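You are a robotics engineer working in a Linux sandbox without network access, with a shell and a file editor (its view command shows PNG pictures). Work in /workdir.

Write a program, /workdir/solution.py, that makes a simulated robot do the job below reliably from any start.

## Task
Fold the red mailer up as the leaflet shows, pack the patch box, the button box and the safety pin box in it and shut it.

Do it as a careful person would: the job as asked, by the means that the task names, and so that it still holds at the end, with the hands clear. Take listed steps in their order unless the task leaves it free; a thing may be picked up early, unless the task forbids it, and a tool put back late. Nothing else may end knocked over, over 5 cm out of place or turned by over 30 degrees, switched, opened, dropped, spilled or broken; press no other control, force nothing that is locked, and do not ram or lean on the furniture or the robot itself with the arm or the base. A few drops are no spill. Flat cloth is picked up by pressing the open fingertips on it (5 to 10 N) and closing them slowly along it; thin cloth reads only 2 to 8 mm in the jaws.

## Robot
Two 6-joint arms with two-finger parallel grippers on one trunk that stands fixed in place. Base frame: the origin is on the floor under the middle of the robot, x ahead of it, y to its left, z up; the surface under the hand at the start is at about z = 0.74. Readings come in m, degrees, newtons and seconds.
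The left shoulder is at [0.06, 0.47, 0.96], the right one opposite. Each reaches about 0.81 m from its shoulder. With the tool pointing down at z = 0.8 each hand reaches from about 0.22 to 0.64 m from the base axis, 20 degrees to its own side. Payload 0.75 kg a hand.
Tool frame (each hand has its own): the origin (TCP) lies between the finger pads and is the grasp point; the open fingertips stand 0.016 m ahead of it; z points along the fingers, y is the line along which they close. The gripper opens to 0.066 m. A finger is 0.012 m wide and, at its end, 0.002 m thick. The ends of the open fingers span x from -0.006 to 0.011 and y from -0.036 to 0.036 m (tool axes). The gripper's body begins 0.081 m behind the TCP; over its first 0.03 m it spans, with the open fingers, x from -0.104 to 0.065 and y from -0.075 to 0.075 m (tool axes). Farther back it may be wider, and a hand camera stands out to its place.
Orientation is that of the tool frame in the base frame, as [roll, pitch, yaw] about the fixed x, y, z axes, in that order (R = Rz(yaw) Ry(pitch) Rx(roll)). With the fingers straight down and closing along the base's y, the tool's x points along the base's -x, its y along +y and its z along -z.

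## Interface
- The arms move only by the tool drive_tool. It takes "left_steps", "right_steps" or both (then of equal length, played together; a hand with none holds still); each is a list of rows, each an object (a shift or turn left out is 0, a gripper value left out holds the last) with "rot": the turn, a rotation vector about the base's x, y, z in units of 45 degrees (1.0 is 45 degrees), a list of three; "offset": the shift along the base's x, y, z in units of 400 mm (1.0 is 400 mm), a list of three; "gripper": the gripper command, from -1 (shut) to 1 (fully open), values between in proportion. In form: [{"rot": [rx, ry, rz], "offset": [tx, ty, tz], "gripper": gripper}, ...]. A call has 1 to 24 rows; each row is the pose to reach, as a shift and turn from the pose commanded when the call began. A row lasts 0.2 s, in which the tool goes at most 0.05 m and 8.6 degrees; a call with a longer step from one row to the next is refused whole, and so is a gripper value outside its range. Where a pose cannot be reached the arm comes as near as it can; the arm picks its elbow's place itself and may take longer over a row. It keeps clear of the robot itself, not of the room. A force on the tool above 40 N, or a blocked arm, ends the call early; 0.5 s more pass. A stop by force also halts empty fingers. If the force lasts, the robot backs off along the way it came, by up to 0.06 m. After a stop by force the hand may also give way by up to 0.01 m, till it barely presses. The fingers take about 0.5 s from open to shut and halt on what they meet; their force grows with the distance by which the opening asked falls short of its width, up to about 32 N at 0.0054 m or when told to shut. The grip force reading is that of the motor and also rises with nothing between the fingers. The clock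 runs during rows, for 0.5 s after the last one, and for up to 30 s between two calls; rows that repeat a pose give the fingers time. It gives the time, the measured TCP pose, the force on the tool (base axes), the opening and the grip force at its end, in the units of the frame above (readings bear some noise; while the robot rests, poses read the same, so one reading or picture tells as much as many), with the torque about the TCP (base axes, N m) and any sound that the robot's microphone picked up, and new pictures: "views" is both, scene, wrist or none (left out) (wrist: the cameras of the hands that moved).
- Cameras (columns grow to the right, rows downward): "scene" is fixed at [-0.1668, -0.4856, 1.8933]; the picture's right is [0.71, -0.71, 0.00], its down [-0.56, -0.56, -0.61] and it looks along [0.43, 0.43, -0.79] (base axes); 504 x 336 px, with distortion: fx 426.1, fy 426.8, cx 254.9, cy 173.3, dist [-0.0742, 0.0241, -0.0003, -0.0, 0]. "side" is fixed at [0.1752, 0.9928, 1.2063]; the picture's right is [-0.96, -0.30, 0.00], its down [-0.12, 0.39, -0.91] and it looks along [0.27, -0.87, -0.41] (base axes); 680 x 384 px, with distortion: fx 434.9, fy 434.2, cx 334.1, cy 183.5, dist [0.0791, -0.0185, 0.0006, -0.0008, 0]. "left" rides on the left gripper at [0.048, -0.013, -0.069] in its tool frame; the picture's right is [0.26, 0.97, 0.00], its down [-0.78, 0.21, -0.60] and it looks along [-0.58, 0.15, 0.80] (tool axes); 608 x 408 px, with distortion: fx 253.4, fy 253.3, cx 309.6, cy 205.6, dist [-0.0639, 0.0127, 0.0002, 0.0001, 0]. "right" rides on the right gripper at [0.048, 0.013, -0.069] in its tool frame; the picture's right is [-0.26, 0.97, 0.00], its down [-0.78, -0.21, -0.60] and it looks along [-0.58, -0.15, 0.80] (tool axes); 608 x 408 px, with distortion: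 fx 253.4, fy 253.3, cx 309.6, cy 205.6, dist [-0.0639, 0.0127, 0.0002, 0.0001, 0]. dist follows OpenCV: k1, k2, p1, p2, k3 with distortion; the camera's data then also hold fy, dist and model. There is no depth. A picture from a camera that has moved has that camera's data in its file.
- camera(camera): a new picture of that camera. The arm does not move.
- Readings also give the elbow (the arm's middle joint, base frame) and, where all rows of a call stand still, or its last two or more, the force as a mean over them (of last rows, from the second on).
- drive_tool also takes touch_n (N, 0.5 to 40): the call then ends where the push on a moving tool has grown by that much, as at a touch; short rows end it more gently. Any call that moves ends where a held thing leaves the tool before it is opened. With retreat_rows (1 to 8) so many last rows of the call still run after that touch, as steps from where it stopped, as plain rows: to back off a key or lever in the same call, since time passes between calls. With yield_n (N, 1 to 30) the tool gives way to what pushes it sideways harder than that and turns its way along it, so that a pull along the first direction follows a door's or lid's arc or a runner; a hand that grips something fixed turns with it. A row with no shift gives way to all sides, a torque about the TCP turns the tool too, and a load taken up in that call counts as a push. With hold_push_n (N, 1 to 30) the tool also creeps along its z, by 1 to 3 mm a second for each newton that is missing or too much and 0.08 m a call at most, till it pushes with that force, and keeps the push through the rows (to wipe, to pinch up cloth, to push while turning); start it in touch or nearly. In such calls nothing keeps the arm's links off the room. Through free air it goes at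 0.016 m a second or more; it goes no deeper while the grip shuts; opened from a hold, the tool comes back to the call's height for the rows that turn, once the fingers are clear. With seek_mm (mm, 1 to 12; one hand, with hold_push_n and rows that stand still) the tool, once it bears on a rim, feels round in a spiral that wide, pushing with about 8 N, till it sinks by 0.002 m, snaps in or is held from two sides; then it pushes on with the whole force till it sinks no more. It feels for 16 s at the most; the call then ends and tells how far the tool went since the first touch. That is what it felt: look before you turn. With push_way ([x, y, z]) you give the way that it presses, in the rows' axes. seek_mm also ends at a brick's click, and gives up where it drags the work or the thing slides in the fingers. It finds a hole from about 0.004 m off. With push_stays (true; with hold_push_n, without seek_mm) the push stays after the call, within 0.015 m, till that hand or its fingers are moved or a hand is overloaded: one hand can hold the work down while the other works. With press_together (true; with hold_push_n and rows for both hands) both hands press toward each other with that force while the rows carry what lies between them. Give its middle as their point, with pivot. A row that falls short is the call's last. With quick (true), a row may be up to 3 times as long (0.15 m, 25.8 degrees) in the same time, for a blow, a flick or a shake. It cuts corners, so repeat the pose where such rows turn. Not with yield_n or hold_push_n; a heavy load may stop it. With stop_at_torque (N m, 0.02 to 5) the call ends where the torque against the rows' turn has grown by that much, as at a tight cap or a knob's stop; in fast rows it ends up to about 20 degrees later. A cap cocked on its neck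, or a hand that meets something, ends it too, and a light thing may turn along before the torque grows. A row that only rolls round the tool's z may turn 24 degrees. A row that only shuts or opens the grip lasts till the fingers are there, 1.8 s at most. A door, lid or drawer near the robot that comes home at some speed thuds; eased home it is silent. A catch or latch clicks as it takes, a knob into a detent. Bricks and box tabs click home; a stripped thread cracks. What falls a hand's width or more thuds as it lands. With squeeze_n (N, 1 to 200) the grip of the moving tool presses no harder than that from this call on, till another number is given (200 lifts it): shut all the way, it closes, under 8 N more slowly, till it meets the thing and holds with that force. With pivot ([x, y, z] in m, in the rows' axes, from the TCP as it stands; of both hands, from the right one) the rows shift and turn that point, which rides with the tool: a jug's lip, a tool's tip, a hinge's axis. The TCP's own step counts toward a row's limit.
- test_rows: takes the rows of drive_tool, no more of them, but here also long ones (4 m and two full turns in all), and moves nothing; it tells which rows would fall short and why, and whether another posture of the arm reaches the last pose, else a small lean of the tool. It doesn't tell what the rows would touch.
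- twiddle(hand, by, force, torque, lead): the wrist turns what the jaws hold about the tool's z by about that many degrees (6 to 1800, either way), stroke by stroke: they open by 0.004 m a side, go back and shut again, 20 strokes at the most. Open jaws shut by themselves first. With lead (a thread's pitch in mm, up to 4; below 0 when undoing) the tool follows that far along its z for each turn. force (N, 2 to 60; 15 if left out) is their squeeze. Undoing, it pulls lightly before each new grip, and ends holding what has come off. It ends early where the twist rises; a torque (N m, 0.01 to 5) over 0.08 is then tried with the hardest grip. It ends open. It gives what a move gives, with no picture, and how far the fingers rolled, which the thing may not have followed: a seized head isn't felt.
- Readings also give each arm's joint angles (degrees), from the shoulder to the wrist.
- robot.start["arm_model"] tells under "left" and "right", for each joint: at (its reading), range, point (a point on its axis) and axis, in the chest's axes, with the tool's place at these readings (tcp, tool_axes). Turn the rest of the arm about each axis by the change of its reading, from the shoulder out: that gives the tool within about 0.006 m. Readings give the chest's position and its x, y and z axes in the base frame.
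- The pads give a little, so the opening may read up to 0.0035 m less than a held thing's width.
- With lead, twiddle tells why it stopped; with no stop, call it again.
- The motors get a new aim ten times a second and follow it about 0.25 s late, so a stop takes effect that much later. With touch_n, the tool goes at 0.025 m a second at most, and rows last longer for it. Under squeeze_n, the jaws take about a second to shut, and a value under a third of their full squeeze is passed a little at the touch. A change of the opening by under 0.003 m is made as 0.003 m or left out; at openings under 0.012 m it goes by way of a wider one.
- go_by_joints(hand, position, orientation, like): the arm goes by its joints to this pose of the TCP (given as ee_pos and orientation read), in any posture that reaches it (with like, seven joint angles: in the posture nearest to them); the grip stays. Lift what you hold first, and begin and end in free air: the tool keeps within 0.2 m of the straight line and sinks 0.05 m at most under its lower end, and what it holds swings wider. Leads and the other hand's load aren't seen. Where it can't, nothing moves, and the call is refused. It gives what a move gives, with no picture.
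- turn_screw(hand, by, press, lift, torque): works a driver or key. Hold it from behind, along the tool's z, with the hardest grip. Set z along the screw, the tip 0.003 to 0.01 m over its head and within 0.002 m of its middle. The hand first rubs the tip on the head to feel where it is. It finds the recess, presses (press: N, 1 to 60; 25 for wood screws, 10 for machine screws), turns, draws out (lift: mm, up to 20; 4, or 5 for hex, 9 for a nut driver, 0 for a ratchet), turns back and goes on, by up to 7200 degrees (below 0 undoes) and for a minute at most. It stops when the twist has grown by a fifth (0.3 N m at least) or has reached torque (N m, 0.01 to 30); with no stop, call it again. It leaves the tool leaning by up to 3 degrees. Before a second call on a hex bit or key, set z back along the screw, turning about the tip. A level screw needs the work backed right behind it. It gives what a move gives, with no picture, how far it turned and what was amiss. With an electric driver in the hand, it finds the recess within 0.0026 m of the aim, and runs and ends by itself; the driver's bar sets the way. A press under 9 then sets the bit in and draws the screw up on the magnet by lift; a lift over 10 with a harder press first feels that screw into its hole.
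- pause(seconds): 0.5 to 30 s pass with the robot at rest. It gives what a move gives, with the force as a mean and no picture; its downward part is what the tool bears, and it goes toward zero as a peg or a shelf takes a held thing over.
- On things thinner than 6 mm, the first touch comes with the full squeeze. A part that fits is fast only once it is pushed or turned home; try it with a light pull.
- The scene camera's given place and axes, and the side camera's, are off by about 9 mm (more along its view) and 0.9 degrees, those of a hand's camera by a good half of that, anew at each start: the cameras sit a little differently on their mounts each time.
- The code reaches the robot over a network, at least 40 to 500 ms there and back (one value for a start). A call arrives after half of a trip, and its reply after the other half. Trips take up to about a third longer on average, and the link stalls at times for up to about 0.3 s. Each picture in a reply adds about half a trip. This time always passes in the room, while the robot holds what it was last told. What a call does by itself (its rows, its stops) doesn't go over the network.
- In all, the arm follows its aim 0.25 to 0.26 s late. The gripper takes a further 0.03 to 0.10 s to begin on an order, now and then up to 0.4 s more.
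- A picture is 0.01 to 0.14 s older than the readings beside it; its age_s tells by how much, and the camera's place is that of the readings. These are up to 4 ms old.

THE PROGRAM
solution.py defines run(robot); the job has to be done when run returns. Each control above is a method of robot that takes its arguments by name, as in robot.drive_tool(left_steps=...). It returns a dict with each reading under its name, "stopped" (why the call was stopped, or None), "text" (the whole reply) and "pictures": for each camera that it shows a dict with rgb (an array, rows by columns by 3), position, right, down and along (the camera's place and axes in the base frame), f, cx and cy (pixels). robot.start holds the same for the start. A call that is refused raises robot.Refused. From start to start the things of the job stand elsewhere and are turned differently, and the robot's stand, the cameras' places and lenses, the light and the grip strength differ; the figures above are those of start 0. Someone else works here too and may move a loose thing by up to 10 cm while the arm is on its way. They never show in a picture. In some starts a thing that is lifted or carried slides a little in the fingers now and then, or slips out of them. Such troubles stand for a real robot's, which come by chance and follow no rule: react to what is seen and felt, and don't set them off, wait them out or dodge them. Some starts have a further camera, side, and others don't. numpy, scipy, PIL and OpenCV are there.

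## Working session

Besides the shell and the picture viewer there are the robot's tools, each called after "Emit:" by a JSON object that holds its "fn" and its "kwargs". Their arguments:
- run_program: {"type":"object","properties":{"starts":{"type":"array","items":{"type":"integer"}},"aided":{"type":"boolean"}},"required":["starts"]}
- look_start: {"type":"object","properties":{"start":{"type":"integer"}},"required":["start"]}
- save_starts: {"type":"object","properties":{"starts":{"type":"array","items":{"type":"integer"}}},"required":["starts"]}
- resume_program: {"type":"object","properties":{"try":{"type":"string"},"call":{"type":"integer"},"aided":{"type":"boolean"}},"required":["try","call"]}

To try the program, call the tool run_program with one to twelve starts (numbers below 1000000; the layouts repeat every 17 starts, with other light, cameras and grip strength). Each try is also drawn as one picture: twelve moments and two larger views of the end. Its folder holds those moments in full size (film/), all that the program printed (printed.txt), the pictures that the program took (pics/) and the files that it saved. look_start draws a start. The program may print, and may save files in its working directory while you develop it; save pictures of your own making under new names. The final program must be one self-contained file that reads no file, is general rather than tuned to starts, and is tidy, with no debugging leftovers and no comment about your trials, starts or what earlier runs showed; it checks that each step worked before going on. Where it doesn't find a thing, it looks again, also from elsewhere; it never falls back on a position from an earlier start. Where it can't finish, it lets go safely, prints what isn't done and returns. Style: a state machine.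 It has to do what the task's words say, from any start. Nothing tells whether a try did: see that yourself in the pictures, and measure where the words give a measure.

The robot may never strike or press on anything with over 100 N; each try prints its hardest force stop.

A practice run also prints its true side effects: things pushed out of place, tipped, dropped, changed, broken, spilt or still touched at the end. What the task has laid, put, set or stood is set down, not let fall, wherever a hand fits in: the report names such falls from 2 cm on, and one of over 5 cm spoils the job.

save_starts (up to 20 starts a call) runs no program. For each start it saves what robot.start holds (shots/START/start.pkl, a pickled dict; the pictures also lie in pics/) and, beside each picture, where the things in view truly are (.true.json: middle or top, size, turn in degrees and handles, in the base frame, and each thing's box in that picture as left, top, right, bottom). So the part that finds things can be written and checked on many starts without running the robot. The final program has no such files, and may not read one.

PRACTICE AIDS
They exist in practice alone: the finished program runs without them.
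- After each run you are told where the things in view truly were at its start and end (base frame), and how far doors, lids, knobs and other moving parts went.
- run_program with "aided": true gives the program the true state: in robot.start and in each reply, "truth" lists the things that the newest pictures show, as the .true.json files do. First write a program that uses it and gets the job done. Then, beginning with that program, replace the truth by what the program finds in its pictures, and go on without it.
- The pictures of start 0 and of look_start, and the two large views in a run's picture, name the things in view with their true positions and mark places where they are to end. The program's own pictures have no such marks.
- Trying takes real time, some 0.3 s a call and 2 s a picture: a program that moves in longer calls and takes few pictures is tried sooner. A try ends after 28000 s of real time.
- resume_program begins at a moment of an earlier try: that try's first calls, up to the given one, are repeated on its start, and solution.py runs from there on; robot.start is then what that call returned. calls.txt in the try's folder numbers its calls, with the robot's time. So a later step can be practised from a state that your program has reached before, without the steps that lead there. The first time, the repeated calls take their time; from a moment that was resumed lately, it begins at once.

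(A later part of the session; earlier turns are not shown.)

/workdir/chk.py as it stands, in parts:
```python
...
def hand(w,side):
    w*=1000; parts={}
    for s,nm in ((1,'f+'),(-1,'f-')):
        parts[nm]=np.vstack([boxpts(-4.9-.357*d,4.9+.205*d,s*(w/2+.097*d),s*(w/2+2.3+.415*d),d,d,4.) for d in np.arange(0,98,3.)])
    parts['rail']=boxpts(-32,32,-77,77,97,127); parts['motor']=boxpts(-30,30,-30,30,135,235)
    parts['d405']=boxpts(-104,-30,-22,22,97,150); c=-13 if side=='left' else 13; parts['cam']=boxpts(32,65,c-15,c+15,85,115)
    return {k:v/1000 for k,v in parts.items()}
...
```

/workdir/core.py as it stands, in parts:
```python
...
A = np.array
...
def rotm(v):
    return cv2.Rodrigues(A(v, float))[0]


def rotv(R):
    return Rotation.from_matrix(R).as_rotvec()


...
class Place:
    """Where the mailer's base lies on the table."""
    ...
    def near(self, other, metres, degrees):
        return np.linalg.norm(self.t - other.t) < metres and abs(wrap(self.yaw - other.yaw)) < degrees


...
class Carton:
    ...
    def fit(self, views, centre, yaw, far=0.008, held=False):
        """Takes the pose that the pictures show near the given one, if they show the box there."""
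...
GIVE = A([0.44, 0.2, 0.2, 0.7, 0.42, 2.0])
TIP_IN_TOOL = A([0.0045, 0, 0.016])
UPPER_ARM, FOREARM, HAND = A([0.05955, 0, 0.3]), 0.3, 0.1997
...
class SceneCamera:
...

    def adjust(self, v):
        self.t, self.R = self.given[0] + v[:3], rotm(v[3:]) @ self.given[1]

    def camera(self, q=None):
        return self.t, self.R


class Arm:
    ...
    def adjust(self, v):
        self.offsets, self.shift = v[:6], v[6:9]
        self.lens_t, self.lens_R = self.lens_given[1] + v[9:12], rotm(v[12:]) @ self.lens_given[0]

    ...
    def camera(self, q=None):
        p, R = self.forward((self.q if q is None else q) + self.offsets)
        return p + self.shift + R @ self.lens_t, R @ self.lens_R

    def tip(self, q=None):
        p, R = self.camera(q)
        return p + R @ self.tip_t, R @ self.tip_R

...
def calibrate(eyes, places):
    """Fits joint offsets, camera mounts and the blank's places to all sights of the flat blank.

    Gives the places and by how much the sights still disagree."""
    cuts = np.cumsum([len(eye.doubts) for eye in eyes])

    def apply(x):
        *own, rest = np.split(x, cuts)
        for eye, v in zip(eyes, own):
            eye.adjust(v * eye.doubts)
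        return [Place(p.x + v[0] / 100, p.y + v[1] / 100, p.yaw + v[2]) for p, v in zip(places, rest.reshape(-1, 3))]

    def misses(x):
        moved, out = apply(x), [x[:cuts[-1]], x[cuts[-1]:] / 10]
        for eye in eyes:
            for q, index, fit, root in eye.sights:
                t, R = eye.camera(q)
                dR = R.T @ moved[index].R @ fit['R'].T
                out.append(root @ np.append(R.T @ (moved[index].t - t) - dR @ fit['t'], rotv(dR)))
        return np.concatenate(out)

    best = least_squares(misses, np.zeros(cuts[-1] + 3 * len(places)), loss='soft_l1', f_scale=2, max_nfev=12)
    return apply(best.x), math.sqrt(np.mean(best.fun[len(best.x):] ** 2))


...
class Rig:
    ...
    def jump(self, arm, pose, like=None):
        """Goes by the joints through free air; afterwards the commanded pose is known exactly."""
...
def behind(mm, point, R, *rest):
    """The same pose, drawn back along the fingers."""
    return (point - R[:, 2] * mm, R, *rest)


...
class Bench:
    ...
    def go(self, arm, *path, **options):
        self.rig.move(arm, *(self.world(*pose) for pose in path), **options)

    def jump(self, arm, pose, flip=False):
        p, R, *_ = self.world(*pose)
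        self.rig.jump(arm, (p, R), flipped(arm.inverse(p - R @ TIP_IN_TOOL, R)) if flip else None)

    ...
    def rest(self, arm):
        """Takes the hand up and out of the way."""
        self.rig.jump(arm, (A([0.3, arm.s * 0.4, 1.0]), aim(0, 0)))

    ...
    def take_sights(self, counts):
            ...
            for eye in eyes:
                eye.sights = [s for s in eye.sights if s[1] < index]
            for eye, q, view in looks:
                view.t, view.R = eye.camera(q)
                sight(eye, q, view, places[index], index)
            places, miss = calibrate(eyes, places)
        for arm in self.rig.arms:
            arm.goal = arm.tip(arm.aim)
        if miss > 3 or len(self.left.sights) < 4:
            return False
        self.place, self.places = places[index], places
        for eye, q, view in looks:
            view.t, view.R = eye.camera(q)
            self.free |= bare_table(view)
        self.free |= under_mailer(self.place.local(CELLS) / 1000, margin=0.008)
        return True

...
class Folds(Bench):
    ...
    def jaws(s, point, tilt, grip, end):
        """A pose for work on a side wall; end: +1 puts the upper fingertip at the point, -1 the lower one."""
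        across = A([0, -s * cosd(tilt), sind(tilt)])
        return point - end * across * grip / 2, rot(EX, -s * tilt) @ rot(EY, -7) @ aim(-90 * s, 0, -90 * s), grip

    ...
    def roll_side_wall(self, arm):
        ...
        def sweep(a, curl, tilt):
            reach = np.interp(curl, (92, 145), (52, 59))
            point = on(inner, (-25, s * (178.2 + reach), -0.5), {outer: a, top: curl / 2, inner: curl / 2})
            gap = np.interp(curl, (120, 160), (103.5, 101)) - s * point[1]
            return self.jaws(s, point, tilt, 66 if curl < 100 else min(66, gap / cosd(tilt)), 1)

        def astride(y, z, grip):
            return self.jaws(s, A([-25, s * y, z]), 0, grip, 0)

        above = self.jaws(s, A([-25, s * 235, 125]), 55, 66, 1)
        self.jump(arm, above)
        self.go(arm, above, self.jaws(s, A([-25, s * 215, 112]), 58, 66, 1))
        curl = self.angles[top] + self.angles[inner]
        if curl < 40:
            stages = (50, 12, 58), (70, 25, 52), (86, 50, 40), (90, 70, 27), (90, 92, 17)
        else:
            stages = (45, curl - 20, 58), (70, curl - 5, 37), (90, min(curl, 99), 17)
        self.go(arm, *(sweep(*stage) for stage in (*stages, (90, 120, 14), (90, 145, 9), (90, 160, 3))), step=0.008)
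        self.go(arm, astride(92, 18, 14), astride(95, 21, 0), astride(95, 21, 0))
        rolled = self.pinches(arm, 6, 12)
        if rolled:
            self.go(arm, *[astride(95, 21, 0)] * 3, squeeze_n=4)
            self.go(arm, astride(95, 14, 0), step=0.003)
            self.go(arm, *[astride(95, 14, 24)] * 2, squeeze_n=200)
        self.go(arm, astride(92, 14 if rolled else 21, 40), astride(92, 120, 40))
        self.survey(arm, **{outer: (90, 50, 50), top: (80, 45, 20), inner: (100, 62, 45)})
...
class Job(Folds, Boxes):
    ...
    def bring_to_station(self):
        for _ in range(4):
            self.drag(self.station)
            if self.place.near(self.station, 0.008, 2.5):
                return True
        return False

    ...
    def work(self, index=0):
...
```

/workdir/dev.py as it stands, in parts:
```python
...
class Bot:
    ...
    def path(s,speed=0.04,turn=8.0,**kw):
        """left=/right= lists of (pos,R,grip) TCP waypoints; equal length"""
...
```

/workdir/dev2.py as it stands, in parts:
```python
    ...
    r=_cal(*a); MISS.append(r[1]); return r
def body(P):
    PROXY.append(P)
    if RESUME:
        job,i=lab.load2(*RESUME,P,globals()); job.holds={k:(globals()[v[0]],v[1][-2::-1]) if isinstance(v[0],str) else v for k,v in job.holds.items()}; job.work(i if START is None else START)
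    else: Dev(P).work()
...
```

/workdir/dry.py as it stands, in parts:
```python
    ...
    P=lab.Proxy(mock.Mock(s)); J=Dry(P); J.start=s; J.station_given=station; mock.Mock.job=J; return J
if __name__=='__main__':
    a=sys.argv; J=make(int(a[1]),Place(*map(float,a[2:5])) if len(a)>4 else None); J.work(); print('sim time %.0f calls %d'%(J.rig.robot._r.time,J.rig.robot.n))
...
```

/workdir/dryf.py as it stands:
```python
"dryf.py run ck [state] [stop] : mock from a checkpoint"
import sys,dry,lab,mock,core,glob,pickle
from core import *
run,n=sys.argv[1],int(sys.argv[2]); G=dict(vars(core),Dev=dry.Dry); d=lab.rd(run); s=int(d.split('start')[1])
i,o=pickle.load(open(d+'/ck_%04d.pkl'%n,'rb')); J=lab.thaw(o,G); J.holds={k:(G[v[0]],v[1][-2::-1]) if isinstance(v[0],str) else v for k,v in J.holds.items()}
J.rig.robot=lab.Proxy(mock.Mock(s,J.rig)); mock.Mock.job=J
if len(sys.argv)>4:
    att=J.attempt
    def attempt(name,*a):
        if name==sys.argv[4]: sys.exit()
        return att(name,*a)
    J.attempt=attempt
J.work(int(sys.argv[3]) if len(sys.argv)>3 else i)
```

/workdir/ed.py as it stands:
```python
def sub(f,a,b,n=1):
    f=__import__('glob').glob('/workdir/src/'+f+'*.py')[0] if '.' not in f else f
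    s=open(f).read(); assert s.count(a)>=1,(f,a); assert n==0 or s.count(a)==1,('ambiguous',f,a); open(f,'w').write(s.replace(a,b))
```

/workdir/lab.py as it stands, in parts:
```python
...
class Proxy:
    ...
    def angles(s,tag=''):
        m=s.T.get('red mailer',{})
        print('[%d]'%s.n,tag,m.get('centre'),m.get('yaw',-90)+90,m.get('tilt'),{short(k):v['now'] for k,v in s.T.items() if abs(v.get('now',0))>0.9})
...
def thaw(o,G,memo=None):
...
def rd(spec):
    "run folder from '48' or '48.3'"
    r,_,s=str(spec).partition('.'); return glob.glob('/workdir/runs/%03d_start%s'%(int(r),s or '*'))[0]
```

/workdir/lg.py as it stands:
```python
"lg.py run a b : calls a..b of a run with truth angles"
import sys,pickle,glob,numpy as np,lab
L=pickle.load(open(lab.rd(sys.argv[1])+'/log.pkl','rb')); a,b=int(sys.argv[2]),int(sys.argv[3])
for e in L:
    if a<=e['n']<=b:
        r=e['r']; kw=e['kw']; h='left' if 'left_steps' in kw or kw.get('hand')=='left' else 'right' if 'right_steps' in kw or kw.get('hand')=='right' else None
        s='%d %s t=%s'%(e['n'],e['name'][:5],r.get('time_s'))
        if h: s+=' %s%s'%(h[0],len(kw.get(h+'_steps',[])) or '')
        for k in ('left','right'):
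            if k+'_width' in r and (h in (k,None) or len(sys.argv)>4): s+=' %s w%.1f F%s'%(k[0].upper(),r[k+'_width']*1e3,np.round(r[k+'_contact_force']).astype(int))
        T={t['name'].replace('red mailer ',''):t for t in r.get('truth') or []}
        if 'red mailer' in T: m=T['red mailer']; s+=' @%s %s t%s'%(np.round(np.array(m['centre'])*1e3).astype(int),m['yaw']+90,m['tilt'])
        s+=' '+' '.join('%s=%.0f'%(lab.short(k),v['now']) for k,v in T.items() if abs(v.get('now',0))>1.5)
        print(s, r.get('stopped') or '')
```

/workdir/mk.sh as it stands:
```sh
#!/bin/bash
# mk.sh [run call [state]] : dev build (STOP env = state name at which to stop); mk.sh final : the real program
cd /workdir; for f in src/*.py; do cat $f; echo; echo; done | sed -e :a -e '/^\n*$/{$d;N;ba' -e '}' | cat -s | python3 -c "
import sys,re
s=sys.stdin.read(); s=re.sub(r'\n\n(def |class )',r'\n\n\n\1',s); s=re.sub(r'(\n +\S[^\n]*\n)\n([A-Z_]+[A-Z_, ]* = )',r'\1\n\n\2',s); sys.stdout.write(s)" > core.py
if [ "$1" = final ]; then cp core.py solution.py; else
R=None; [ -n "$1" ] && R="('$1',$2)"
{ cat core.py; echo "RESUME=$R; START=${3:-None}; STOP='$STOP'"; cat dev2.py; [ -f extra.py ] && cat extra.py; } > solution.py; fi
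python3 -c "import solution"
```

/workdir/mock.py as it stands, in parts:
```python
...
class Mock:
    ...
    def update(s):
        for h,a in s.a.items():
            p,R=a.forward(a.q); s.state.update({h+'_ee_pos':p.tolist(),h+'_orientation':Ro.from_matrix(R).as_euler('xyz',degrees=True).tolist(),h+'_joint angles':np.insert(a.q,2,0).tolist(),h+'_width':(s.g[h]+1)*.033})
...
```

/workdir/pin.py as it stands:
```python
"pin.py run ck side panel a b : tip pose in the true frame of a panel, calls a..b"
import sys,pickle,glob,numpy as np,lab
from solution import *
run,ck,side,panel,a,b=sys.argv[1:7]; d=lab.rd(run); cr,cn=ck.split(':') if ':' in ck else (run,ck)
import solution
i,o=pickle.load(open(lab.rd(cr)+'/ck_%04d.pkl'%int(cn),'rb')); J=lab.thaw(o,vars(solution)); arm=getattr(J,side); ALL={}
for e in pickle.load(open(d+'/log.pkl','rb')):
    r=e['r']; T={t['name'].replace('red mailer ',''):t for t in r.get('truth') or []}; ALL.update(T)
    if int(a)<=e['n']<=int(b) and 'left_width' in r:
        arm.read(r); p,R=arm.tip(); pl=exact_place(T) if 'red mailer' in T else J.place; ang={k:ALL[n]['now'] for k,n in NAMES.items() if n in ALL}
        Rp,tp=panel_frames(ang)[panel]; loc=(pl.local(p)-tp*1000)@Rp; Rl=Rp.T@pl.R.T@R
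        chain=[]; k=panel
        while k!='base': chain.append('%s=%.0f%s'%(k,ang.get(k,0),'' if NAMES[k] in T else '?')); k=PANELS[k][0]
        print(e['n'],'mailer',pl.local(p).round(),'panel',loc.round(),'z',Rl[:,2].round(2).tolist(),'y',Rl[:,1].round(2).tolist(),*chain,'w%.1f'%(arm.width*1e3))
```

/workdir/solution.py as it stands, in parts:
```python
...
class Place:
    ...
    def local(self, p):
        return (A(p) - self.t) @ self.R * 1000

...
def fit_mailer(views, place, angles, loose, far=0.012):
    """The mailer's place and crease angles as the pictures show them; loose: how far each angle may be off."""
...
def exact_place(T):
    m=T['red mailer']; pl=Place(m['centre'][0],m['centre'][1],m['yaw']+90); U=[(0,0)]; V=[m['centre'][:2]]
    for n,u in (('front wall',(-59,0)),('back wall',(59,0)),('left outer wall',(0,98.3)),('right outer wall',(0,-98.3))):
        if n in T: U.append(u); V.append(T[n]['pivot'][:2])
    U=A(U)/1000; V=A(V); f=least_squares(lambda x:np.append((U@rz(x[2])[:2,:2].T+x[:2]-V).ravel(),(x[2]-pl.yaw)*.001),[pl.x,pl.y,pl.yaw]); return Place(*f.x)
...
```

```bash
cd /workdir && cat > cal.py <<'EOF'
import pickle,sys,numpy as np,lab,core
from core import *
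def load(s):
    D=pickle.load(open(lab.rd('55.%d'%s)+'/cal.pkl','rb')); J=lab.thaw(D['job'],dict(vars(core),Dev=Job)); t=D['true']; return J,D['data'],Place(t['x'],t['y'],t['yaw'])
def err(arm,d,pl):
    "error of a point 0.1 m before the camera (about the fingertips), world mm; and rotation deg"
    t,R=arm.camera(d['q']); f=d['fit']; Rt=pl.R@f['R'].T; tt=pl.t-Rt@f['t']
    return (t+R@arm.tip_t-tt-Rt@arm.tip_t)*1e3, np.degrees(rotv(R@Rt.T))
def res(arm,d,pl):
    t,R=arm.camera(d['q']); fit=d['fit']; dR=R.T@pl.R@fit['R'].T
    sp=np.linalg.inv(fit['info'])*.64+np.diag(np.repeat(arm.blur,3)**2); root=np.linalg.cholesky(np.linalg.inv(sp)).T
    return root@np.append(R.T@(pl.t-t)-dR@fit['t'],rotv(dR))
def fitall(arm,ds,pl):
    def f(x): arm.adjust(x*arm.doubts); return np.concatenate([x]+[res(arm,d,pl) for d in ds])
    b=least_squares(f,np.zeros(15),loss='soft_l1',f_scale=2); f(b.x); return b
if __name__=='__main__':
  for s in (10,13,3,7):
    J,data,pl=load(s)
    for arm in J.rig.arms:
        ds=[d for d in data if d['side']==arm.side and d['fit']]
        E=A([np.append(*err(arm,d,J.place)) for d in ds]); o=arm.offsets.copy()
        print(s,arm.side,len(ds),'now: mean',E.mean(0),'sd',E.std(0),'max',abs(E[:,:3]).max(0))
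        b=fitall(arm,ds,pl); E=A([np.append(*err(arm,d,pl)) for d in ds])
        print('    full: sd',E.std(0),'max',abs(E[:,:3]).max(0),'rms %.2f'%np.sqrt(np.mean(b.fun[15:]**2)),o,arm.offsets,arm.shift*1e3)
EOF
python3 cal.py
```

```text
10 left 43 now: mean [ 0.5 -0.1  1.  -0.1  0.   0.1] sd [0.8 0.6 0.7 0.2 0.2 0.1] max [2.  1.6 2.1]
    full: sd [0.4 0.6 0.5 0.1 0.1 0.1] max [1.  1.5 1.3] rms 1.00 [ 0.9 -0.1  0.1 -2.8 -1.  -1.1] [ 0.7  0.2 -0.2 -2.8 -1.  -1.1] [-4.6 -2.9 -0.1]
10 right 38 now: mean [ 0.6 -0.4 -0.3 -0.1 -0.1 -0.1] sd [1.  0.6 1.3 0.1 0.2 0.2] max [4.2 1.9 3.3]
    full: sd [0.9 0.8 1.2 0.1 0.1 0.1] max [3.  1.8 3.6] rms 1.74 [-1.8 -0.3 -0.4  5.3  1.3  0.9] [-1.3 -0.6 -0.1  5.2  1.3  1.1] [ 6.  -5.3 -1. ]
13 left 42 now: mean [ 0.1 -0.1 -0.1  0.1  0.2  0. ] sd [1.  1.  0.6 0.2 0.2 0.1] max [2.9 1.9 2.1]
    full: sd [0.4 0.4 0.4 0.1 0.1 0.1] max [1.1 1.  1.1] rms 0.66 [ 0.   0.3  0.1 -0.9  1.5  1.2] [ 0.2  0.2 -0.2 -0.9  1.8  1. ] [ 5.3 -1.4 -0.3]
13 right 39 now: mean [ 2.  -0.3  0.7 -0.1  0.2  0. ] sd [1.5 1.3 1.8 0.2 0.3 0.2] max [5.6 4.5 5.5]
    full: sd [0.8 0.7 1.3 0.1 0.2 0.1] max [2.7 1.3 4.7] rms 1.32 [ 0.2 -0.1 -0.2  1.7 -0.8  3.4] [-0.3 -0.2 -0.5  1.6 -0.9  3.3] [-4.  -1.1 -1.2]
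3 left 44 now: mean [-0.7  0.2 -0.1 -0.  -0.   0. ] sd [0.5 0.4 0.3 0.1 0.1 0.1] max [1.9 1.2 0.9]
    full: sd [0.4 0.3 0.3 0.1 0.1 0.1] max [1.2 1.  0.9] rms 0.54 [ 0.6 -0.   0.2 -0.7 -0.1  0.2] [ 0.2 -0.   0.1 -0.7  0.   0.1] [ 0.4 -0.8 -0.1]
3 right 36 now: mean [ 0.  -0.6 -0.5  0.1 -0.   0.1] sd [0.9 0.8 1.1 0.2 0.3 0.1] max [3.7 2.4 3.4]
    full: sd [0.8 0.6 1.1 0.2 0.3 0.1] max [3.6 2.2 3.5] rms 0.62 [-0.3 -0.3  0.6  0.3  1.4  1. ] [-0.  -0.2  0.4  0.3  1.4  1. ] [ 6.7 -0.4  0.1]
7 left 43 now: mean [ 0.4  0.1  1.  -0.   0.1  0. ] sd [0.6 0.9 0.5 0.2 0.2 0.1] max [1.9 1.9 2. ]
    full: sd [0.4 0.5 0.4 0.1 0.1 0.1] max [1.  1.  1.2] rms 1.00 [-0.   0.   0.1 -0.  -0.5 -0.5] [-0.1  0.1  0.  -0.  -0.5 -0.5] [-1.7 -0.4  0.4]
7 right 37 now: mean [-0.6 -0.6 -0.9  0.1  0.   0. ] sd [0.9 0.9 0.9 0.2 0.3 0.1] max [3.4 3.6 3.7]
    full: sd [0.7 0.7 1.  0.1 0.3 0.1] max [3.3 2.6 3.1] rms 1.02 [-0.2  0.2  0.   0.1  0.2 -1.9] [-0.2  0.   0.2  0.2  0.4 -2.1] [ 0.7  0.8 -0.2]
```

```bash
cd /workdir && cat > bias.py <<'EOF'
"bias.py run [n..] : per survey and view, the place error when that view is used alone (true angles)"
import sys,glob,pickle,numpy as np,lab
from solution import *
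for f in sorted(glob.glob(lab.rd(sys.argv[1])+'/sv_*.pkl')):
    S=pickle.load(open(f,'rb'))
    if len(sys.argv)>2 and not int(sys.argv[2])<=S['n']<=int(sys.argv[3]): continue
    e=exact_place(S['T']); o=[]
    for d in S['views']:
        v=object.__new__(View); v.__dict__.update(d,rgb=d['rgb'].astype('float32')); v.slack=(1e-5,1e-5)
        b=fit_mailer([v],e,S['angles']|S['true'],{k:.3 for k in S['angles']})
        o.append('%s %s %.1f h%d/%d'%((v.t*100).round().astype(int),e.local(b['place'].t)[:2],b['place'].yaw-e.yaw,b['hits'],b['sought']))
    print(S['n'],' | '.join(o))
EOF
python3 bias.py 49.10 130 400; python3 bias.py 54; python3 -c "
import pickle,lab,solution,numpy as np
i,o=pickle.load(open('runs/054_start10/ck_0355.pkl','rb')); J=lab.thaw(o,vars(solution))
for a in J.rig.arms: print(a.offsets,a.shift*1e3,(a.lens_t-a.lens_given[1])*1e3,(a.lens_t+a.lens_R@a.tip_t)*1e3,np.degrees(solution.rotv(a.lens_R@a.tip_R)),np.array(a.finger_fits)[:,:3].std(0)*1e3)
D=pickle.load(open('runs/055_start10/cal.pkl','rb')); J=lab.thaw(D['job'],vars(solution))
for a in J.rig.arms: print(a.offsets,a.shift*1e3,(a.lens_t-a.lens_given[1])*1e3,(a.lens_t+a.lens_R@a.tip_t)*1e3)
"
```

```text
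137 [-10 -72 171] [4.  4.8] -0.1 h314/357 | [37 14 99] [6.6 1.4] -0.0 h151/281
142 [-10 -72 171] [3.9 4.8] -0.1 h313/357 | [29 26 92] [4.2 3. ] -0.1 h152/269
152 [-10 -72 171] [4.1 4.8] -0.1 h311/357 | [37 14 99] [6.8 1.7] 0.0 h152/280
157 [-10 -72 171] [4.1 4.9] -0.0 h311/357 | [29 25 92] [4.8 3.4] -0.0 h139/271
167 [-10 -72 171] [4.1 5. ] -0.2 h308/357 | [37 14 99] [6.9 1.9] -0.1 h153/279
222 [-10 -72 171] [0.7 6. ] 0.1 h264/357 | [50 34 87] [2.8 4. ] -0.4 h50/81
251 [-10 -72 171] [0.2 5.8] -0.4 h238/351 | [ 25  22 102] [2.6 2.9] -0.5 h107/286
255 [-10 -72 171] [0.6 5.2] -0.4 h213/351 | [30 18 89] [ 2.7 -0.3] -0.2 h92/161
278 [-10 -72 171] [3.8 5.2] -1.6 h328/453 | [ 24  21 102] [6.  2.4] -1.8 h219/392
289 [-10 -72 171] [-0.1  3.1] 0.1 h352/444 | [34 30 97] [0.6 6.9] -0.1 h169/363
304 [-10 -72 171] [-1.7  2.7] -0.0 h314/427 | [34 30 98] [1.4 5.3] -0.4 h123/383
313 [-10 -72 171] [-1.5  2.9] -0.0 h319/441 | [34 30 97] [1.4 5.8] -0.4 h151/414
328 [-10 -72 171] [-1.   2.4] -0.0 h216/452 | [ 34 -29  97] [1.4 4.3] -0.4 h125/316
337 [-10 -72 171] [-0.9  2.3] -0.1 h216/504 | [ 34 -29  97] [1.7 4.8] -0.6 h162/346
347 [-10 -72 171] [-1.9  2.5] -0.8 h219/506 | [ 34 -29  97] [1.5 4.8] -1.7 h250/345
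355 [-10 -72 171] [-0.8  2.4] 0.1 h212/496 | [ 33 -29  97] [1.9 4.8] -0.4 h153/348
355 [-10 -72 171] [-0.6  2.4] 0.1 h213/495 | [ 33 -29  97] [1.5 4.9] -0.4 h156/348
361 [-10 -72 171] [-0.3  2. ] 0.6 h260/495 | [ 33 -29  98] [1.4 4.6] -0.2 h152/346 | [34 30 98] [1.  5.9] -0.0 h192/344
382 [-10 -72 171] [-0.3  2.5] 0.3 h274/492 | [ 30 -23  95] [2.4 2.5] -1.1 h121/215 | [34 30 98] [1.  5.9] -0.4 h191/380
414 [-10 -72 171] [-1.6  2. ] 0.1 h202/453 | [29 -8 94] [-0.5  5.3] -0.8 h127/201
[ 0.3 -0.1  0.2 -2.6 -0.9 -1.6] [-0.6 -0.  -0.3] [-2.4  2.4  0.9] [ 5.1 -3.3 13.2] [-0.  -0.1  0.6] [0. 0. 0.]
[-1.5 -0.1 -0.1  5.3  0.8  1.3] [ 1.1 -0.3  0.1] [-2.2 -6.6  0.8] [ 2.1  0.  12.9] [-0.2 -0.2  0.1] [0.  0.  0.1]
[ 0.9 -0.1  0.1 -2.8 -1.  -1.1] [-1.9  0.5 -0.5] [-3.7  5.9  3.9] [ 3.5  0.1 16.1]
[-1.8 -0.3 -0.4  5.3  1.3  0.9] [ 2.1 -0.4  0.1] [-0.7 -6.6  4.1] [ 3.4  0.1 16.1]
```

```bash
cd /workdir && python3 -c "
import pickle,lab,solution,glob,numpy as np
for d in sorted(glob.glob('runs/04[389]_*')+glob.glob('runs/055_*')):
    fs=sorted(glob.glob(d+'/ck_0*.pkl'))
    if not fs: continue
    i,o=pickle.load(open(fs[-1],'rb')); J=lab.thaw(o,vars(solution))
    print(d[5:],i,*[('%s %s %d'%((a.lens_t+a.lens_R@a.tip_t)*1e3,np.degrees(solution.rotv(a.lens_R@a.tip_R)),len(a.finger_fits))) for a in J.rig.arms])
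"; diff old/src_053/c_arm.py src/c_arm.py; grep sights runs/049_start10/out.txt
```

```text
043_start0 10 [ 3.3  0.  16.5] [ 0.  -0.4  0.1] 10 [ 3.1  0.2 16.1] [ 0.  -0.4 -0.1] 13
048_start10 5 [ 3.7 -0.  14.6] [ 0.1 -0.3  0.5] 8 [ 1.5 -0.6 13.3] [-0.4 -0.   0.1] 5
048_start13 5 [ 3.4  0.3 16.1] [ 0.1 -0.2  0.4] 8 [ 4.9 -0.2 14.4] [-0.1 -0.4  0.2] 5
048_start2 4 [ 2.9  0.7 16.2] [ 0.1 -0.3  0.3] 8 [ 5.5  3.6 14. ] [-0.6 -0.3  1.4] 4
048_start3 5 [ 3.2  0.3 16.1] [ 0.1 -0.1 -0.1] 8 [ 3.1  0.3 15.8] [-0.2 -0.1 -0. ] 5
049_start10 17 [ 5.1 -3.3 13.2] [-0.  -0.1  0.6] 12 [ 2.1  0.  12.9] [-0.2 -0.2  0.1] 12
049_start13 9 [ 3.3  0.3 16.5] [ 0.1 -0.2  0.4] 12 [ 3.4  0.1 16.3] [-0.1 -0.1  0.2] 13
049_start2 2 [ 3.2  0.4 15.9] [ 0.1 -0.3  0.3] 8 [ 5.2  2.9 16. ] [-0.6 -0.2  1.4] 4
049_start3 9 [ 3.2  0.3 16.2] [ 0.1 -0.1 -0.1] 12 [ 3.3  0.3 15.7] [-0.1 -0.2 -0. ] 12
055_start10 6 [ 3.7 -0.1 14.7] [ 0.1 -0.4  0.5] 8 [ 1.7 -0.4 13.4] [-0.4 -0.   0.2] 5
055_start13 6 [ 3.5 -0.1 14. ] [ 0.1 -0.3  0.4] 8 [ 7.5  0.7 13.9] [-0.1 -0.3  0.2] 5
055_start3 6 [ 3.4  0.3 16.6] [ 0.1 -0.1 -0.1] 8 [ 5.2 -1.  14.2] [-0.1  0.3 -0. ] 5
055_start7 6 [ 2.4  0.7 16.3] [ 0.2 -0.2 -0.4] 8 [ 2.8 -0.1 15.8] [ 0.  -0.1 -0.7] 5
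   sights [2, 8, 5] fingers [8, 5] miss 1.37 (0.422 0.262 5) err 1.4 5.3 -0.3 [ 0.5 -0.2  0.3 -2.7 -1.2 -1.3] [-1.6 -0.1 -0.2  5.2  0.6  0.9]
   sights [4, 12, 13] fingers [12, 12] miss 2.65 (0.444 0.164 29) err 0.7 6.8 -0.4 [ 0.3 -0.1  0.2 -2.6 -0.9 -1.6] [-1.5 -0.1 -0.1  5.3  0.8  1.3]
```

```bash
cd /workdir && cat > /tmp/r.py <<'EOF'
import sys; sys.path.insert(0,'/workdir')
import pickle,lab,core,time
from core import *
def show(J,places):
    for eye in (J.scene,*J.rig.arms):
        o=[]
        for q,index,fit,root in eye.sights:
            t,R=eye.camera(q); dR=R.T@places[index].R@fit['R'].T
            o.append('%.1f'%np.sqrt(np.mean((root@np.append(R.T@(places[index].t-t)-dR@fit['t'],rotv(dR)))**2)))
        print('  ',eye.side,*o)
G=dict(vars(core),Dev=Job,on_ears=None)
for f in ('runs/049_start10/ck_0347.pkl','runs/055_start13/cal.pkl','runs/055_start7/cal.pkl'):
    o=pickle.load(open(f,'rb')); J=lab.thaw(o['job'] if 'cal' in f else o[1],G); show(J,J.places)
    ls=core.least_squares
    for n in (12,60):
        core.least_squares=lambda *a,**k:ls(*a,**dict(k,max_nfev=n)); t=time.time()
        pl,m=calibrate((J.scene,*J.rig.arms),J.places); print(n,'%.2f %.0fs'%(m,time.time()-t),*[(a.lens_t+a.lens_R@a.tip_t)*1e3 for a in J.rig.arms])
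    core.least_squares=ls; show(J,pl)
EOF
python3 /tmp/r.py
```

```text
   scene 2.2 2.2 2.1 2.0
   left 2.3 2.4 2.2 3.2 5.4 5.0 4.0 5.0 1.9 3.0 2.5 2.8
   right 0.9 1.2 2.0 1.8 1.4 1.0 1.5 2.2 2.4 1.2 1.9 1.5 2.3
12 1.84 1s [ 4.5 -1.7 13.3] [ 2.3  0.2 13.8]
60 0.68 3s [ 3.4  0.2 16. ] [ 3.2  0.2 16.5]
   scene 0.2 0.2 0.3 0.3
   left 0.4 0.6 0.6 0.5 0.7 0.4 0.6 0.6 0.6 0.7 0.7 0.8
   right 0.5 0.6 0.7 0.4 1.0 0.7 1.0 1.1 1.1 0.8 1.0 0.7 0.6
   scene 1.5 1.5 1.7 1.7
   left 0.8 1.1 1.0 1.1 1.0 1.6 1.6 1.7 0.7 0.6 1.2 1.1
   right 1.0 0.8 0.9 1.3 2.5 1.7 1.2 2.0 1.2 2.3 2.1 2.7
12 0.59 1s [ 3.3  0.3 16.5] [ 3.2  0.3 16.5]
60 0.58 2s [ 3.3  0.3 16.5] [ 3.2  0.3 16.5]
   scene 0.3 0.3 0.3 0.3
   left 0.3 0.5 0.3 0.2 0.2 0.3 0.4 0.5 0.3 0.5 0.6 0.4
   right 0.8 1.0 0.4 0.5 1.1 0.8 0.6 1.1 0.6 0.6 1.0 0.5
   scene 3.4 3.3 3.5 3.4
   left 1.0 1.4 0.9 0.8 1.5 1.2 1.0 1.7 0.9 1.1 1.1 0.9
   right 0.8 0.9 0.9 0.7 0.6 0.7 0.5 0.9 0.7 0.4 1.0 0.8 1.1
12 0.58 1s [ 3.3 -0.  15.8] [ 3.3  0.2 15.4]
60 0.57 2s [ 3.4  0.  16.3] [ 3.3  0.2 15.4]
   scene 0.2 0.2 0.2 0.2
   left 0.3 1.1 0.5 0.6 0.8 0.4 0.4 0.7 0.4 0.5 0.9 0.6
   right 0.7 0.9 0.4 0.6 0.6 0.3 0.5 0.5 0.5 0.4 0.7 0.4 0.6
```

```bash
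cd /workdir && rm extra.py
cat > /tmp/e2.py <<'EOF'
import sys; sys.path.insert(0,'/workdir')
from ed import sub
sub('c_','TIP_IN_TOOL = A([0.0045, 0, 0.016])','TIP_IN_TOOL = A([0.0033, 0, 0.0162])')
sub('c_','f_scale=2, max_nfev=12)','f_scale=2, max_nfev=100)')
sub('c_','''        self.t, self.R = self.given[0] + v[:3], rotm(v[3:]) @ self.given[1]
''','''        self.t, self.R = self.given[0] + v[:3], rotm(v[3:]) @ self.given[1]
        return []
''')
sub('c_','''    def adjust(self, v):
        self.offsets, self.shift = v[:6], v[6:9]
        self.lens_t, self.lens_R = self.lens_given[1] + v[9:12], rotm(v[12:]) @ self.lens_given[0]
''','''    def adjust(self, v):
        """Takes these corrections, and gives how badly the fingertips that were seen would then sit on the hand."""
        self.offsets, self.shift = v[:6], v[6:9]
        self.lens_t, self.lens_R = self.lens_given[1] + v[9:12], rotm(v[12:]) @ self.lens_given[0]
        return (self.lens_t + self.lens_R @ self.tip_t - TIP_IN_TOOL) / 0.0005 if self.finger_fits else []
''')
sub('c_','''    def apply(x):
        *own, rest = np.split(x, cuts)
        for eye, v in zip(eyes, own):
            eye.adjust(v * eye.doubts)
        return [Place(p.x + v[0] / 100, p.y + v[1] / 100, p.yaw + v[2]) for p, v in zip(places, rest.reshape(-1, 3))]

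    def misses(x):
        moved, out = apply(x), [x[:cuts[-1]], x[cuts[-1]:] / 10]
        for eye in eyes:
''','''    def shifted(x):
        return [Place(p.x + dx / 100, p.y + dy / 100, p.yaw + turn)
                for p, (dx, dy, turn) in zip(places, x[cuts[-1]:].reshape(-1, 3))]

    def misses(x):
        moved, out = shifted(x), [x[:cuts[-1]], x[cuts[-1]:] / 10]
        for eye, v in zip(eyes, np.split(x, cuts)):
            out.append(eye.adjust(v * eye.doubts))
''')
sub('c_','''    return apply(best.x), math.sqrt(np.mean(best.fun[len(best.x):] ** 2))''','''    return shifted(best.x), math.sqrt(np.mean(misses(best.x)[len(best.x):] ** 2))''')
sub('d_','if miss > 3 or','if miss > 2 or')
sub('g_','self.place.near(self.station, 0.008, 2.5)','self.place.near(self.station, 0.01, 3.5)')
sub('e_','''        above = self.jaws(s, A([-25, s * 235, 125]), 55, 66, 1)
        self.jump(arm, above)
        self.go(arm, above, self.jaws(s, A([-25, s * 215, 112]), 58, 66, 1))
        curl = self.angles[top] + self.angles[inner]
        if curl < 40:
            stages = (50, 12, 58), (70, 25, 52), (86, 50, 40), (90, 70, 27), (90, 92, 17)
        else:
            stages = (45, curl - 20, 58), (70, curl - 5, 37), (90, min(curl, 99), 17)
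''','''        lean, curl = self.angles[outer], self.angles[top] + self.angles[inner]
        if curl < 40:
            stages = (lean - 8, curl, 58), (70, 25, 52), (86, 50, 40), (90, 70, 27), (90, 92, 17)
        else:
            stages = (lean - 5, curl - 20, 58), (70, curl - 5, 37), (90, min(curl, 99), 17)
        self.jump(arm, behind(40, *sweep(*stages[0])))
        self.go(arm, behind(40, *sweep(*stages[0])))
''')
sub('/workdir/dev2.py',"job.work(i if START is None else START)","recal(job); job.work(i if START is None else START)")
sub('/workdir/dev2.py',"def body(P):","""def recal(job):
    if job.places:
        job.places,m=calibrate((job.scene,*job.rig.arms),job.places); print('recal %.2f'%m)
        for a in job.rig.arms: a.goal=a.tip(a.aim)
def body(P):""")
EOF
python3 /tmp/e2.py; sed -i 's/,on_ears=None//' /tmp/r.py; ./mk.sh && python3 /tmp/r.py | grep -E '^(12|60)'; python3 dryf.py 54 355 18 'pack the patch box' 2>&1 | tail; ./mk.sh 54 355
```

```text
12 1.72 1s [ 4.3 -1.2 13.8] [ 2.4  0.1 14.4]
60 0.67 3s [ 3.4  0.1 16.1] [ 3.2  0.2 16.3]
12 0.58 1s [ 3.2  0.3 16.3] [ 3.2  0.2 16.3]
60 0.58 2s [ 3.2  0.3 16.3] [ 3.2  0.2 16.3]
12 0.79 1s [ 3.3  0.  15.9] [ 3.3  0.2 15.8]
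60 0.56 2s [ 3.3  0.  16.2] [ 3.4  0.2 15.8]
raise the right wall
      ~ drive hands=14
roll the right wall
      ~ drive L.rail:lfe=6 L.d405:front=1 L.d405:lfe=3
lock the right wall
raise the left wall
      ~ drive hands=14
roll the left wall
lock the left wall
```

Emit:
{"fn": "resume_program", "kwargs": {"try": "054_start10", "call": 355, "aided": true}}

```text
start 10: the program ran to its end; ended at 792 s after 96 calls; force stops 0; side effects: none; picture: runs/056_start10/film.png
truly, at the start (base frame, m): red mailer middle [0.422, 0.262, 0.741], turned -85.0 degrees; patch box middle [0.42, -0.115, 0.748], turned -75.0 degrees; red mailer inside top [0.426, 0.262, 0.743], turned -85.0 degrees; button box middle [0.332, -0.127, 0.748], turned -79.0 degrees; safety pin box middle [0.519, -0.101, 0.748], turned -88.0 degrees; red mailer front wall middle [0.327, 0.254, 0.741], turned to 0.0 degrees (shut 90.0, open 0.0); red mailer right outer wall middle [0.433, 0.127, 0.741], turned to -0.0 degrees (shut 90.0, open 0.0); red mailer back wall middle [0.518, 0.27, 0.741], turned to -0.0 degrees (shut 90.0, open 0.0); red mailer right front ear middle [0.338, 0.133, 0.741], turned to -0.0 degrees (shut 90.0, open 0.0); red mailer right back ear middle [0.526, 0.148, 0.741], turned to 0.0 degrees (shut 90.0, open 0.0); red mailer right wall top middle [0.436, 0.088, 0.741], turned to 0.0 degrees (shut 90.0, open 0.0); red mailer left outer wall middle [0.412, 0.396, 0.741], turned to -0.0 degrees (shut 90.0, open 0.0); red mailer left front ear middle [0.319, 0.375, 0.741], turned to -0.0 degrees (shut 90.0, open 0.0); red mailer right inner wall middle [0.439, 0.048, 0.741], turned to 0.0 degrees (shut 90.0, open 0.0); red mailer left back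 ear middle [0.506, 0.39, 0.741], turned to 0.0 degrees (shut 90.0, open 0.0); red mailer lid middle [0.611, 0.277, 0.741], turned to -0.0 degrees (shut 90.0, open 0.0)
truly, at the end (base frame, m): red mailer middle [0.374, 0.005, 0.741], turned -90.0 degrees; patch box middle [0.497, -0.352, 0.748], turned 0.0 degrees; red mailer inside top [0.378, 0.005, 0.743], turned -90.0 degrees; button box middle [0.507, -0.277, 0.748], turned 1.0 degrees; safety pin box middle [0.541, -0.214, 0.748], turned 0.0 degrees; red mailer left inner wall middle [0.372, 0.219, 0.743], turned to 0.5 degrees (shut 90.0, open 0.0); red mailer right wall top middle [0.375, -0.141, 0.8], turned to 48.7 degrees (shut 90.0, open 0.0); red mailer left lid wing middle [0.456, 0.119, 0.869], turned to 0.0 degrees (shut 90.0, open 0.0); red mailer left wall top middle [0.372, 0.179, 0.742], turned to 0.6 degrees (shut 90.0, open 0.0); red mailer right lid wing middle [0.458, -0.109, 0.869], turned to -1.2 degrees (shut 90.0, open 0.0); red mailer right inner wall middle [0.374, -0.107, 0.814], turned to 65.5 degrees (shut 90.0, open 0.0); red mailer right outer wall middle [0.374, -0.118, 0.769], turned to 48.8 degrees (shut 90.0, open 0.0); red mailer left outer wall middle [0.372, 0.14, 0.742], turned to 0.4 degrees (shut 90.0, open 0.0); red mailer left front ear middle [0.34, 0.099, 0.777], turned to 89.6 degrees (shut 90.0, open 0.0); tea towel middle [0.452, 0.651, 0.76], its own corners [[0.495, 0.638, 0.741], [0.531, 0.758, 0.742], [0.454, 0.738, 0.742], [0.337, 0.594, 0.741]], 24% lying open; red mailer right front ear middle [0.342, -0.091, 0.777], turned to 90.0 degrees (shut 90.0, open 0.0)
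truly, parts that move: red mailer front wall turns from 90 (shut) to 0 (open) degrees: 0 at the start, 0 to 90.1 on the way, 89.7 at the end; red mailer right outer wall turns from 90 (shut) to 0 (open) degrees: -0 at the start, -0 to 90.3 on the way, 48.8 at the end; red mailer back wall turns from 90 (shut) to 0 (open) degrees: -0 at the start, -0 to 84.7 on the way, 84.4 at the end; red mailer right front ear turns from 90 (shut) to 0 (open) degrees: -0 at the start, -0 to 91.4 on the way, 90 at the end; red mailer right back ear turns from 90 (shut) to 0 (open) degrees: 0 at the start, 0 to 95.3 on the way, 92.2 at the end; red mailer right wall top turns from 90 (shut) to 0 (open) degrees: 0 at the start, 0 to 92 on the way, 48.7 at the end; red mailer left outer wall turns from 90 (shut) to 0 (open) degrees: -0 at the start, -0 to 6.2 on the way, 0.4 at the end; red mailer left front ear turns from 90 (shut) to 0 (open) degrees: -0 at the start, -0 to 91 on the way, 89.6 at the end
```

```bash
cd /workdir && cut -c1-200 runs/056*/out.txt | grep -v '^Stopped while'
```

```text
recal 0.67
[355] t=619 #18 raise the right wall
   [361] survey (0.376 0.003 -1) err 1.1 1.7 -0.3 h672/1188 v0.7 front=90/90 back=84/85 lid=-12/-11
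   [376] width 1.8
   [378] width 1.8
   [385] survey (0.373 0.004 -0) err 1.5 1.7 -0.3 h621/1106 v0.6 front=90/90 back=83/82 lid=-12/-11 ro=46/46 ri=3/1
[385] t=676 #19 roll the right wall
   [396] width 8.3
   [403] survey (0.374 0.005 0) err 1.0 1.3 -0.3 h279/587 v0.8 front=91/90 back=84/84 lid=-11/-11 ro=90/90 rt=80/69 ri=100/110
[403] t=709 #20 lock the right wall
   [414] survey (0.374 0.005 1) err 1.9 2.1 -0.3 h325/746 v1.1 front=90/90 back=84/84 lid=-11/-11 rbe=93/88 ro=90/51 rt=90/48 ri=90/65
   FAILED lock the right wall front=90 back=84 lid=-11 lfe=90 lbe=90 rfe=90 rbe=88 ro=51 rt=48 ri=65
[414] t=726 #20 lock the right wall
   [425] survey (0.374 0.005 1) err 2.1 2.0 -0.4 h323/748 v1.1 front=90/90 back=84/85 lid=-10/-11 ro=90/51 rt=90/48 ri=90/66
   FAILED lock the right wall front=90 back=85 lid=-11 lfe=90 lbe=90 rfe=90 rbe=90 ro=51 rt=48 ri=66
[425] t=745 #20 lock the right wall
   [436] survey (0.373 0.005 1) err 2.5 1.4 -0.4 h329/747 v1.1 front=90/90 back=84/85 lid=-11/-11 ro=90/50 rt=90/46 ri=90/66
   FAILED lock the right wall front=90 back=85 lid=-11 lfe=90 lbe=90 rfe=90 rbe=92 ro=50 rt=46 ri=66
[436] t=763 #20 lock the right wall
   [447] survey (0.373 0.005 1) err 2.6 1.0 -0.5 h308/744 v1.2 front=90/90 back=85/85 lid=-11/-11 ro=90/49 rt=90/49 ri=90/66
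   FAILED lock the right wall front=90 back=85 lid=-11 lfe=90 lbe=90 rfe=90 rbe=92 ro=49 rt=49 ri=66
Gave up: could not lock the right wall. Not done: lock the right wall, raise the left wall, roll the left wall, lock the left wall, pack the patch box, stow the patch box, pack the button box, stow th
real time 287 s
```

```bash
cd /workdir && python3 lg.py 56 386 412 | grep -v camer | cut -c1-200;  python3 pin.py 56 385 left lbe 386 392 | cut -c1-120; python3 pin.py 56 385 right ro 393 410 | cut -c1-140
```

```text
386 go_by t=678.4 l L w35.7 F[-1  3 -1] @[373   3 741] 0.0 t0 lfe=91 ro=46 rfe=91 rbe=92 lbe=90 
387 drive t=681.5 l12 L w39.8 F[-3  3  1] @[373   3 741] 0.0 t0 lbe=90 lfe=91 back=82 front=90 
388 drive t=682.7 l3 L w39.8 F[ 3 -4 -1] @[373   3 741] 0.0 t0 lbe=90 lfe=91 back=82 front=90 
389 drive t=683.9 l3 L w39.8 F[-2  2  0] @[373   3 741] 0.0 t0 lbe=90 lfe=91 back=82 front=90 
390 drive t=685.0 l3 L w39.8 F[-2  4  1] @[373   3 741] 0.0 t0 lbe=90 lfe=91 back=82 front=90 
391 drive t=687.6 l9 L w1.8 F[ 2 -1 18] @[374   4 741] 0.0 t0 lbe=89 lfe=90 back=84 front=90 
392 go_by t=689.4 r R w29.8 F[1 1 1] @[374   4 741] 0.0 t0 lbe=89 lfe=90 back=84 front=90 ro=46 
393 drive t=690.8 r3 R w65.8 F[1 0 1] @[374   4 741] 0.0 t0 lbe=89 lfe=90 back=84 front=90 ro=46 
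394 drive t=695.4 r20 R w65.8 F[-2 -3  1] @[374   5 742] 0.0 t0 lbe=89 lfe=90 ri=2 rt=3 rfe=91 ro=89 rbe=92 back=84 
395 drive t=699.9 r20 R w31.4 F[-2 -4  2] @[374   5 741] 0.0 t0 rfe=91 ri=65 ro=89 lbe=89 rt=92 lfe=90 rbe=90 front=90 back=85 
396 drive t=701.5 r5 R w8.3 F[ 1  2 -2] @[374   5 742] 1.0 t0 rfe=90 ri=110 ro=90 lbe=89 rt=70 lfe=90 rbe=90 front=90 back=85 
397 drive t=703.1 r5 R w8.3 F[ 2  4 -3] @[374   5 742] 1.0 t0 rfe=90 ri=110 ro=90 lbe=89 rt=70 lfe=90 rbe=90 front=90 back=84 
398 drive t=704.6 r5 R w8.4 F[-5 -5 21] @[374   5 741] 1.0 t0 rfe=90 ri=110 ro=90 lbe=89 rt=70 lfe=90 rbe=90 front=90 back=84 
399 drive t=706.0 r4 R w24.4 F[1 1 2] @[374   5 741] 1.0 t0 rfe=90 ro=90 ri=110 lbe=89 lfe=90 rt=69 rbe=90 front=90 back=84 
400 drive t=708.2 r8 R w40.4 F[ 0  0 -3] @[374   5 741] 1.0 t0 lbe=89 lfe=90 rt=69 ri=110 rfe=90 ro=90 back=84 rbe=90 
401 pause t=709.2 L w1.9 F[ 2 -1 20] R w40.4 F[ 1 -1 -2] @[374   5 741] 1.0 t0 lbe=89 lfe=90 rt=69 ri=110 rfe=90 ro=90 back=84 rbe=90 
404 go_by t=711.5 r R w40.4 F[-2 -3  1] @[374   5 741] 1.0 t0 lbe=89 lfe=90 rt=69 ri=110 rfe=90 ro=90 back=84 rbe=90 
405 drive t=713.5 r5 R w0.0 F[0 1 2] @[374   5 741] 1.0 t0 lbe=90 rt=69 lfe=90 rfe=90 ri=110 ro=90 rbe=90 back=84 
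406 drive t=714.7 r3 R w0.0 F[-3 -4  0] @[374   5 741] 1.0 t0 rt=69 lbe=90 lfe=90 rfe=90 ri=110 ro=90 rbe=90 back=84 
407 drive t=715.9 r3 R w0.0 F[-4 -3  0] @[374   5 741] 1.0 t0 rt=69 lbe=90 lfe=90 rfe=90 ri=110 ro=90 rbe=90 back=84 
408 drive t=717.0 r3 R w0.0 F[ 3  5 -1] @[374   5 741] 1.0 t0 rt=69 lbe=90 lfe=90 rfe=90 ri=110 ro=90 rbe=90 back=84 
409 drive t=719.2 r8 R w0.0 F[ 0 -1 32] @[374   5 741] 1.0 t0 rt=69 lbe=90 lfe=90 rfe=90 ri=110 ro=90 rbe=90 back=84 
410 drive t=721.9 r10 R w0.0 F[ 0 -1 -2] @[374   5 741] 1.0 t0 lbe=90 lfe=90 ri=65 rt=48 rfe=90 ro=51 back=84 rbe=88 
411 go_by t=725.5 r R w0.0 F[3 2 0] @[374   5 741] 1.0 t0 lbe=90 lfe=90 back=84 front=90 rt=48 lid=-11 ri=65 
412 pause t=726.5 L w1.9 F[ 2  1 21] R w0.0 F[4 3 0] @[374   5 741] 1.0 t0 lbe=90 lfe=90 back=84 front=90 rt=48 lid=-11 ri=65 
386 mailer [-58. 153. 160.] panel [201. 232. -56.] z [-0.94, -0.33, 0.0] y [0.0, 0.0, 1.0] lbe=90 back=82? w35.7
387 mailer [15. 98.  8.] panel [ 60. 140.  -1.] z [-0.94, -0.33, -0.0] y [-0.0, 0.01, 1.0] lbe=90 back=82 w39.8
388 mailer [14. 96.  9.] panel [ 61. 140.   1.] z [-0.94, -0.34, 0.01] y [0.01, 0.0, 1.0] lbe=90 back=82 w39.8
389 mailer [13. 96.  9.] panel [ 60. 141.   0.] z [-0.94, -0.33, 0.01] y [0.0, 0.01, 1.0] lbe=90 back=82 w39.8
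390 mailer [14. 98.  7.] panel [ 58. 140.  -2.] z [-0.94, -0.33, -0.01] y [-0.01, 0.01, 1.0] lbe=90 back=82 w39.8
391 mailer [13. 96.  5.] panel [ 58. 141.   1.] z [-0.95, -0.3, -0.0] y [-0.0, 0.0, 1.0] lbe=89 back=84 w1.8
392 mailer [13. 96.  5.] panel [ 58. 141.   1.] z [-0.95, -0.3, -0.0] y [-0.0, 0.0, 1.0] lbe=89 back=84 w1.8
393 mailer [ -31. -252.   77.] panel [ -31. -259.  -58.] z [0.13, 0.96, 0.25] y [0.0, -0.25, 0.97] ro=46 w65.8
394 mailer [ -25. -121.  100.] panel [ -25. -197.  -20.] z [0.13, 0.69, 0.72] y [0.01, -0.72, 0.69] ro=89 w65.8
395 mailer [-23. -83.  24.] panel [ -23. -120.   17.] z [0.14, 0.99, 0.05] y [0.01, -0.05, 1.0] ro=89 w31.4
396 mailer [-24. -94.  26.] panel [ -24. -123.    6.] z [0.13, 0.99, 0.0] y [0.01, -0.01, 1.0] ro=90 w8.3
397 mailer [-23. -94.  26.] panel [ -23. -123.    6.] z [0.13, 0.99, 0.01] y [0.01, -0.01, 1.0] ro=90 w8.3
398 mailer [-23. -94.  26.] panel [ -23. -122.    6.] z [0.13, 0.99, 0.01] y [0.01, -0.01, 1.0] ro=90 w8.4
399 mailer [-24. -96.  15.] panel [ -24. -112.    4.] z [0.13, 0.99, -0.0] y [0.01, 0.0, 1.0] ro=90 w24.4
400 mailer [-26. -90. 120.] panel [ -26. -217.   10.] z [0.12, 0.99, -0.0] y [0.01, 0.0, 1.0] ro=90 w40.4
401 mailer [-26. -89. 121.] panel [ -26. -218.   11.] z [0.12, 0.99, -0.0] y [0.01, -0.0, 1.0] ro=90 w40.4
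404 mailer [-25. -91. 121.] panel [ -25. -218.    9.] z [0.0, 1.0, 0.0] y [1.0, -0.0, -0.0] ro=90 w40.4
405 mailer [-25. -92.  85.] panel [ -25. -182.    8.] z [0.0, 1.0, 0.0] y [1.0, -0.0, -0.01] ro=90 w0.0
406 mailer [-26. -91.  83.] panel [ -26. -179.    8.] z [-0.0, 1.0, -0.0] y [1.0, 0.0, -0.01] ro=90 w0.0
407 mailer [-25. -90.  83.] panel [ -25. -180.    9.] z [-0.0, 1.0, -0.0] y [1.0, 0.0, -0.01] ro=90 w0.0
408 mailer [-26. -94.  83.] panel [ -26. -179.    6.] z [-0.0, 1.0, -0.0] y [1.0, 0.0, -0.01] ro=90 w0.0
409 mailer [-25. -93.  78.] panel [ -25. -175.    6.] z [-0.0, 1.0, 0.01] y [1.0, 0.0, -0.02] ro=90 w0.0
410 mailer [-24. -94. 120.] panel [ -24. -188.   79.] z [0.0, 0.78, -0.63] y [1.0, -0.01, -0.01] ro=51 w0.0
```

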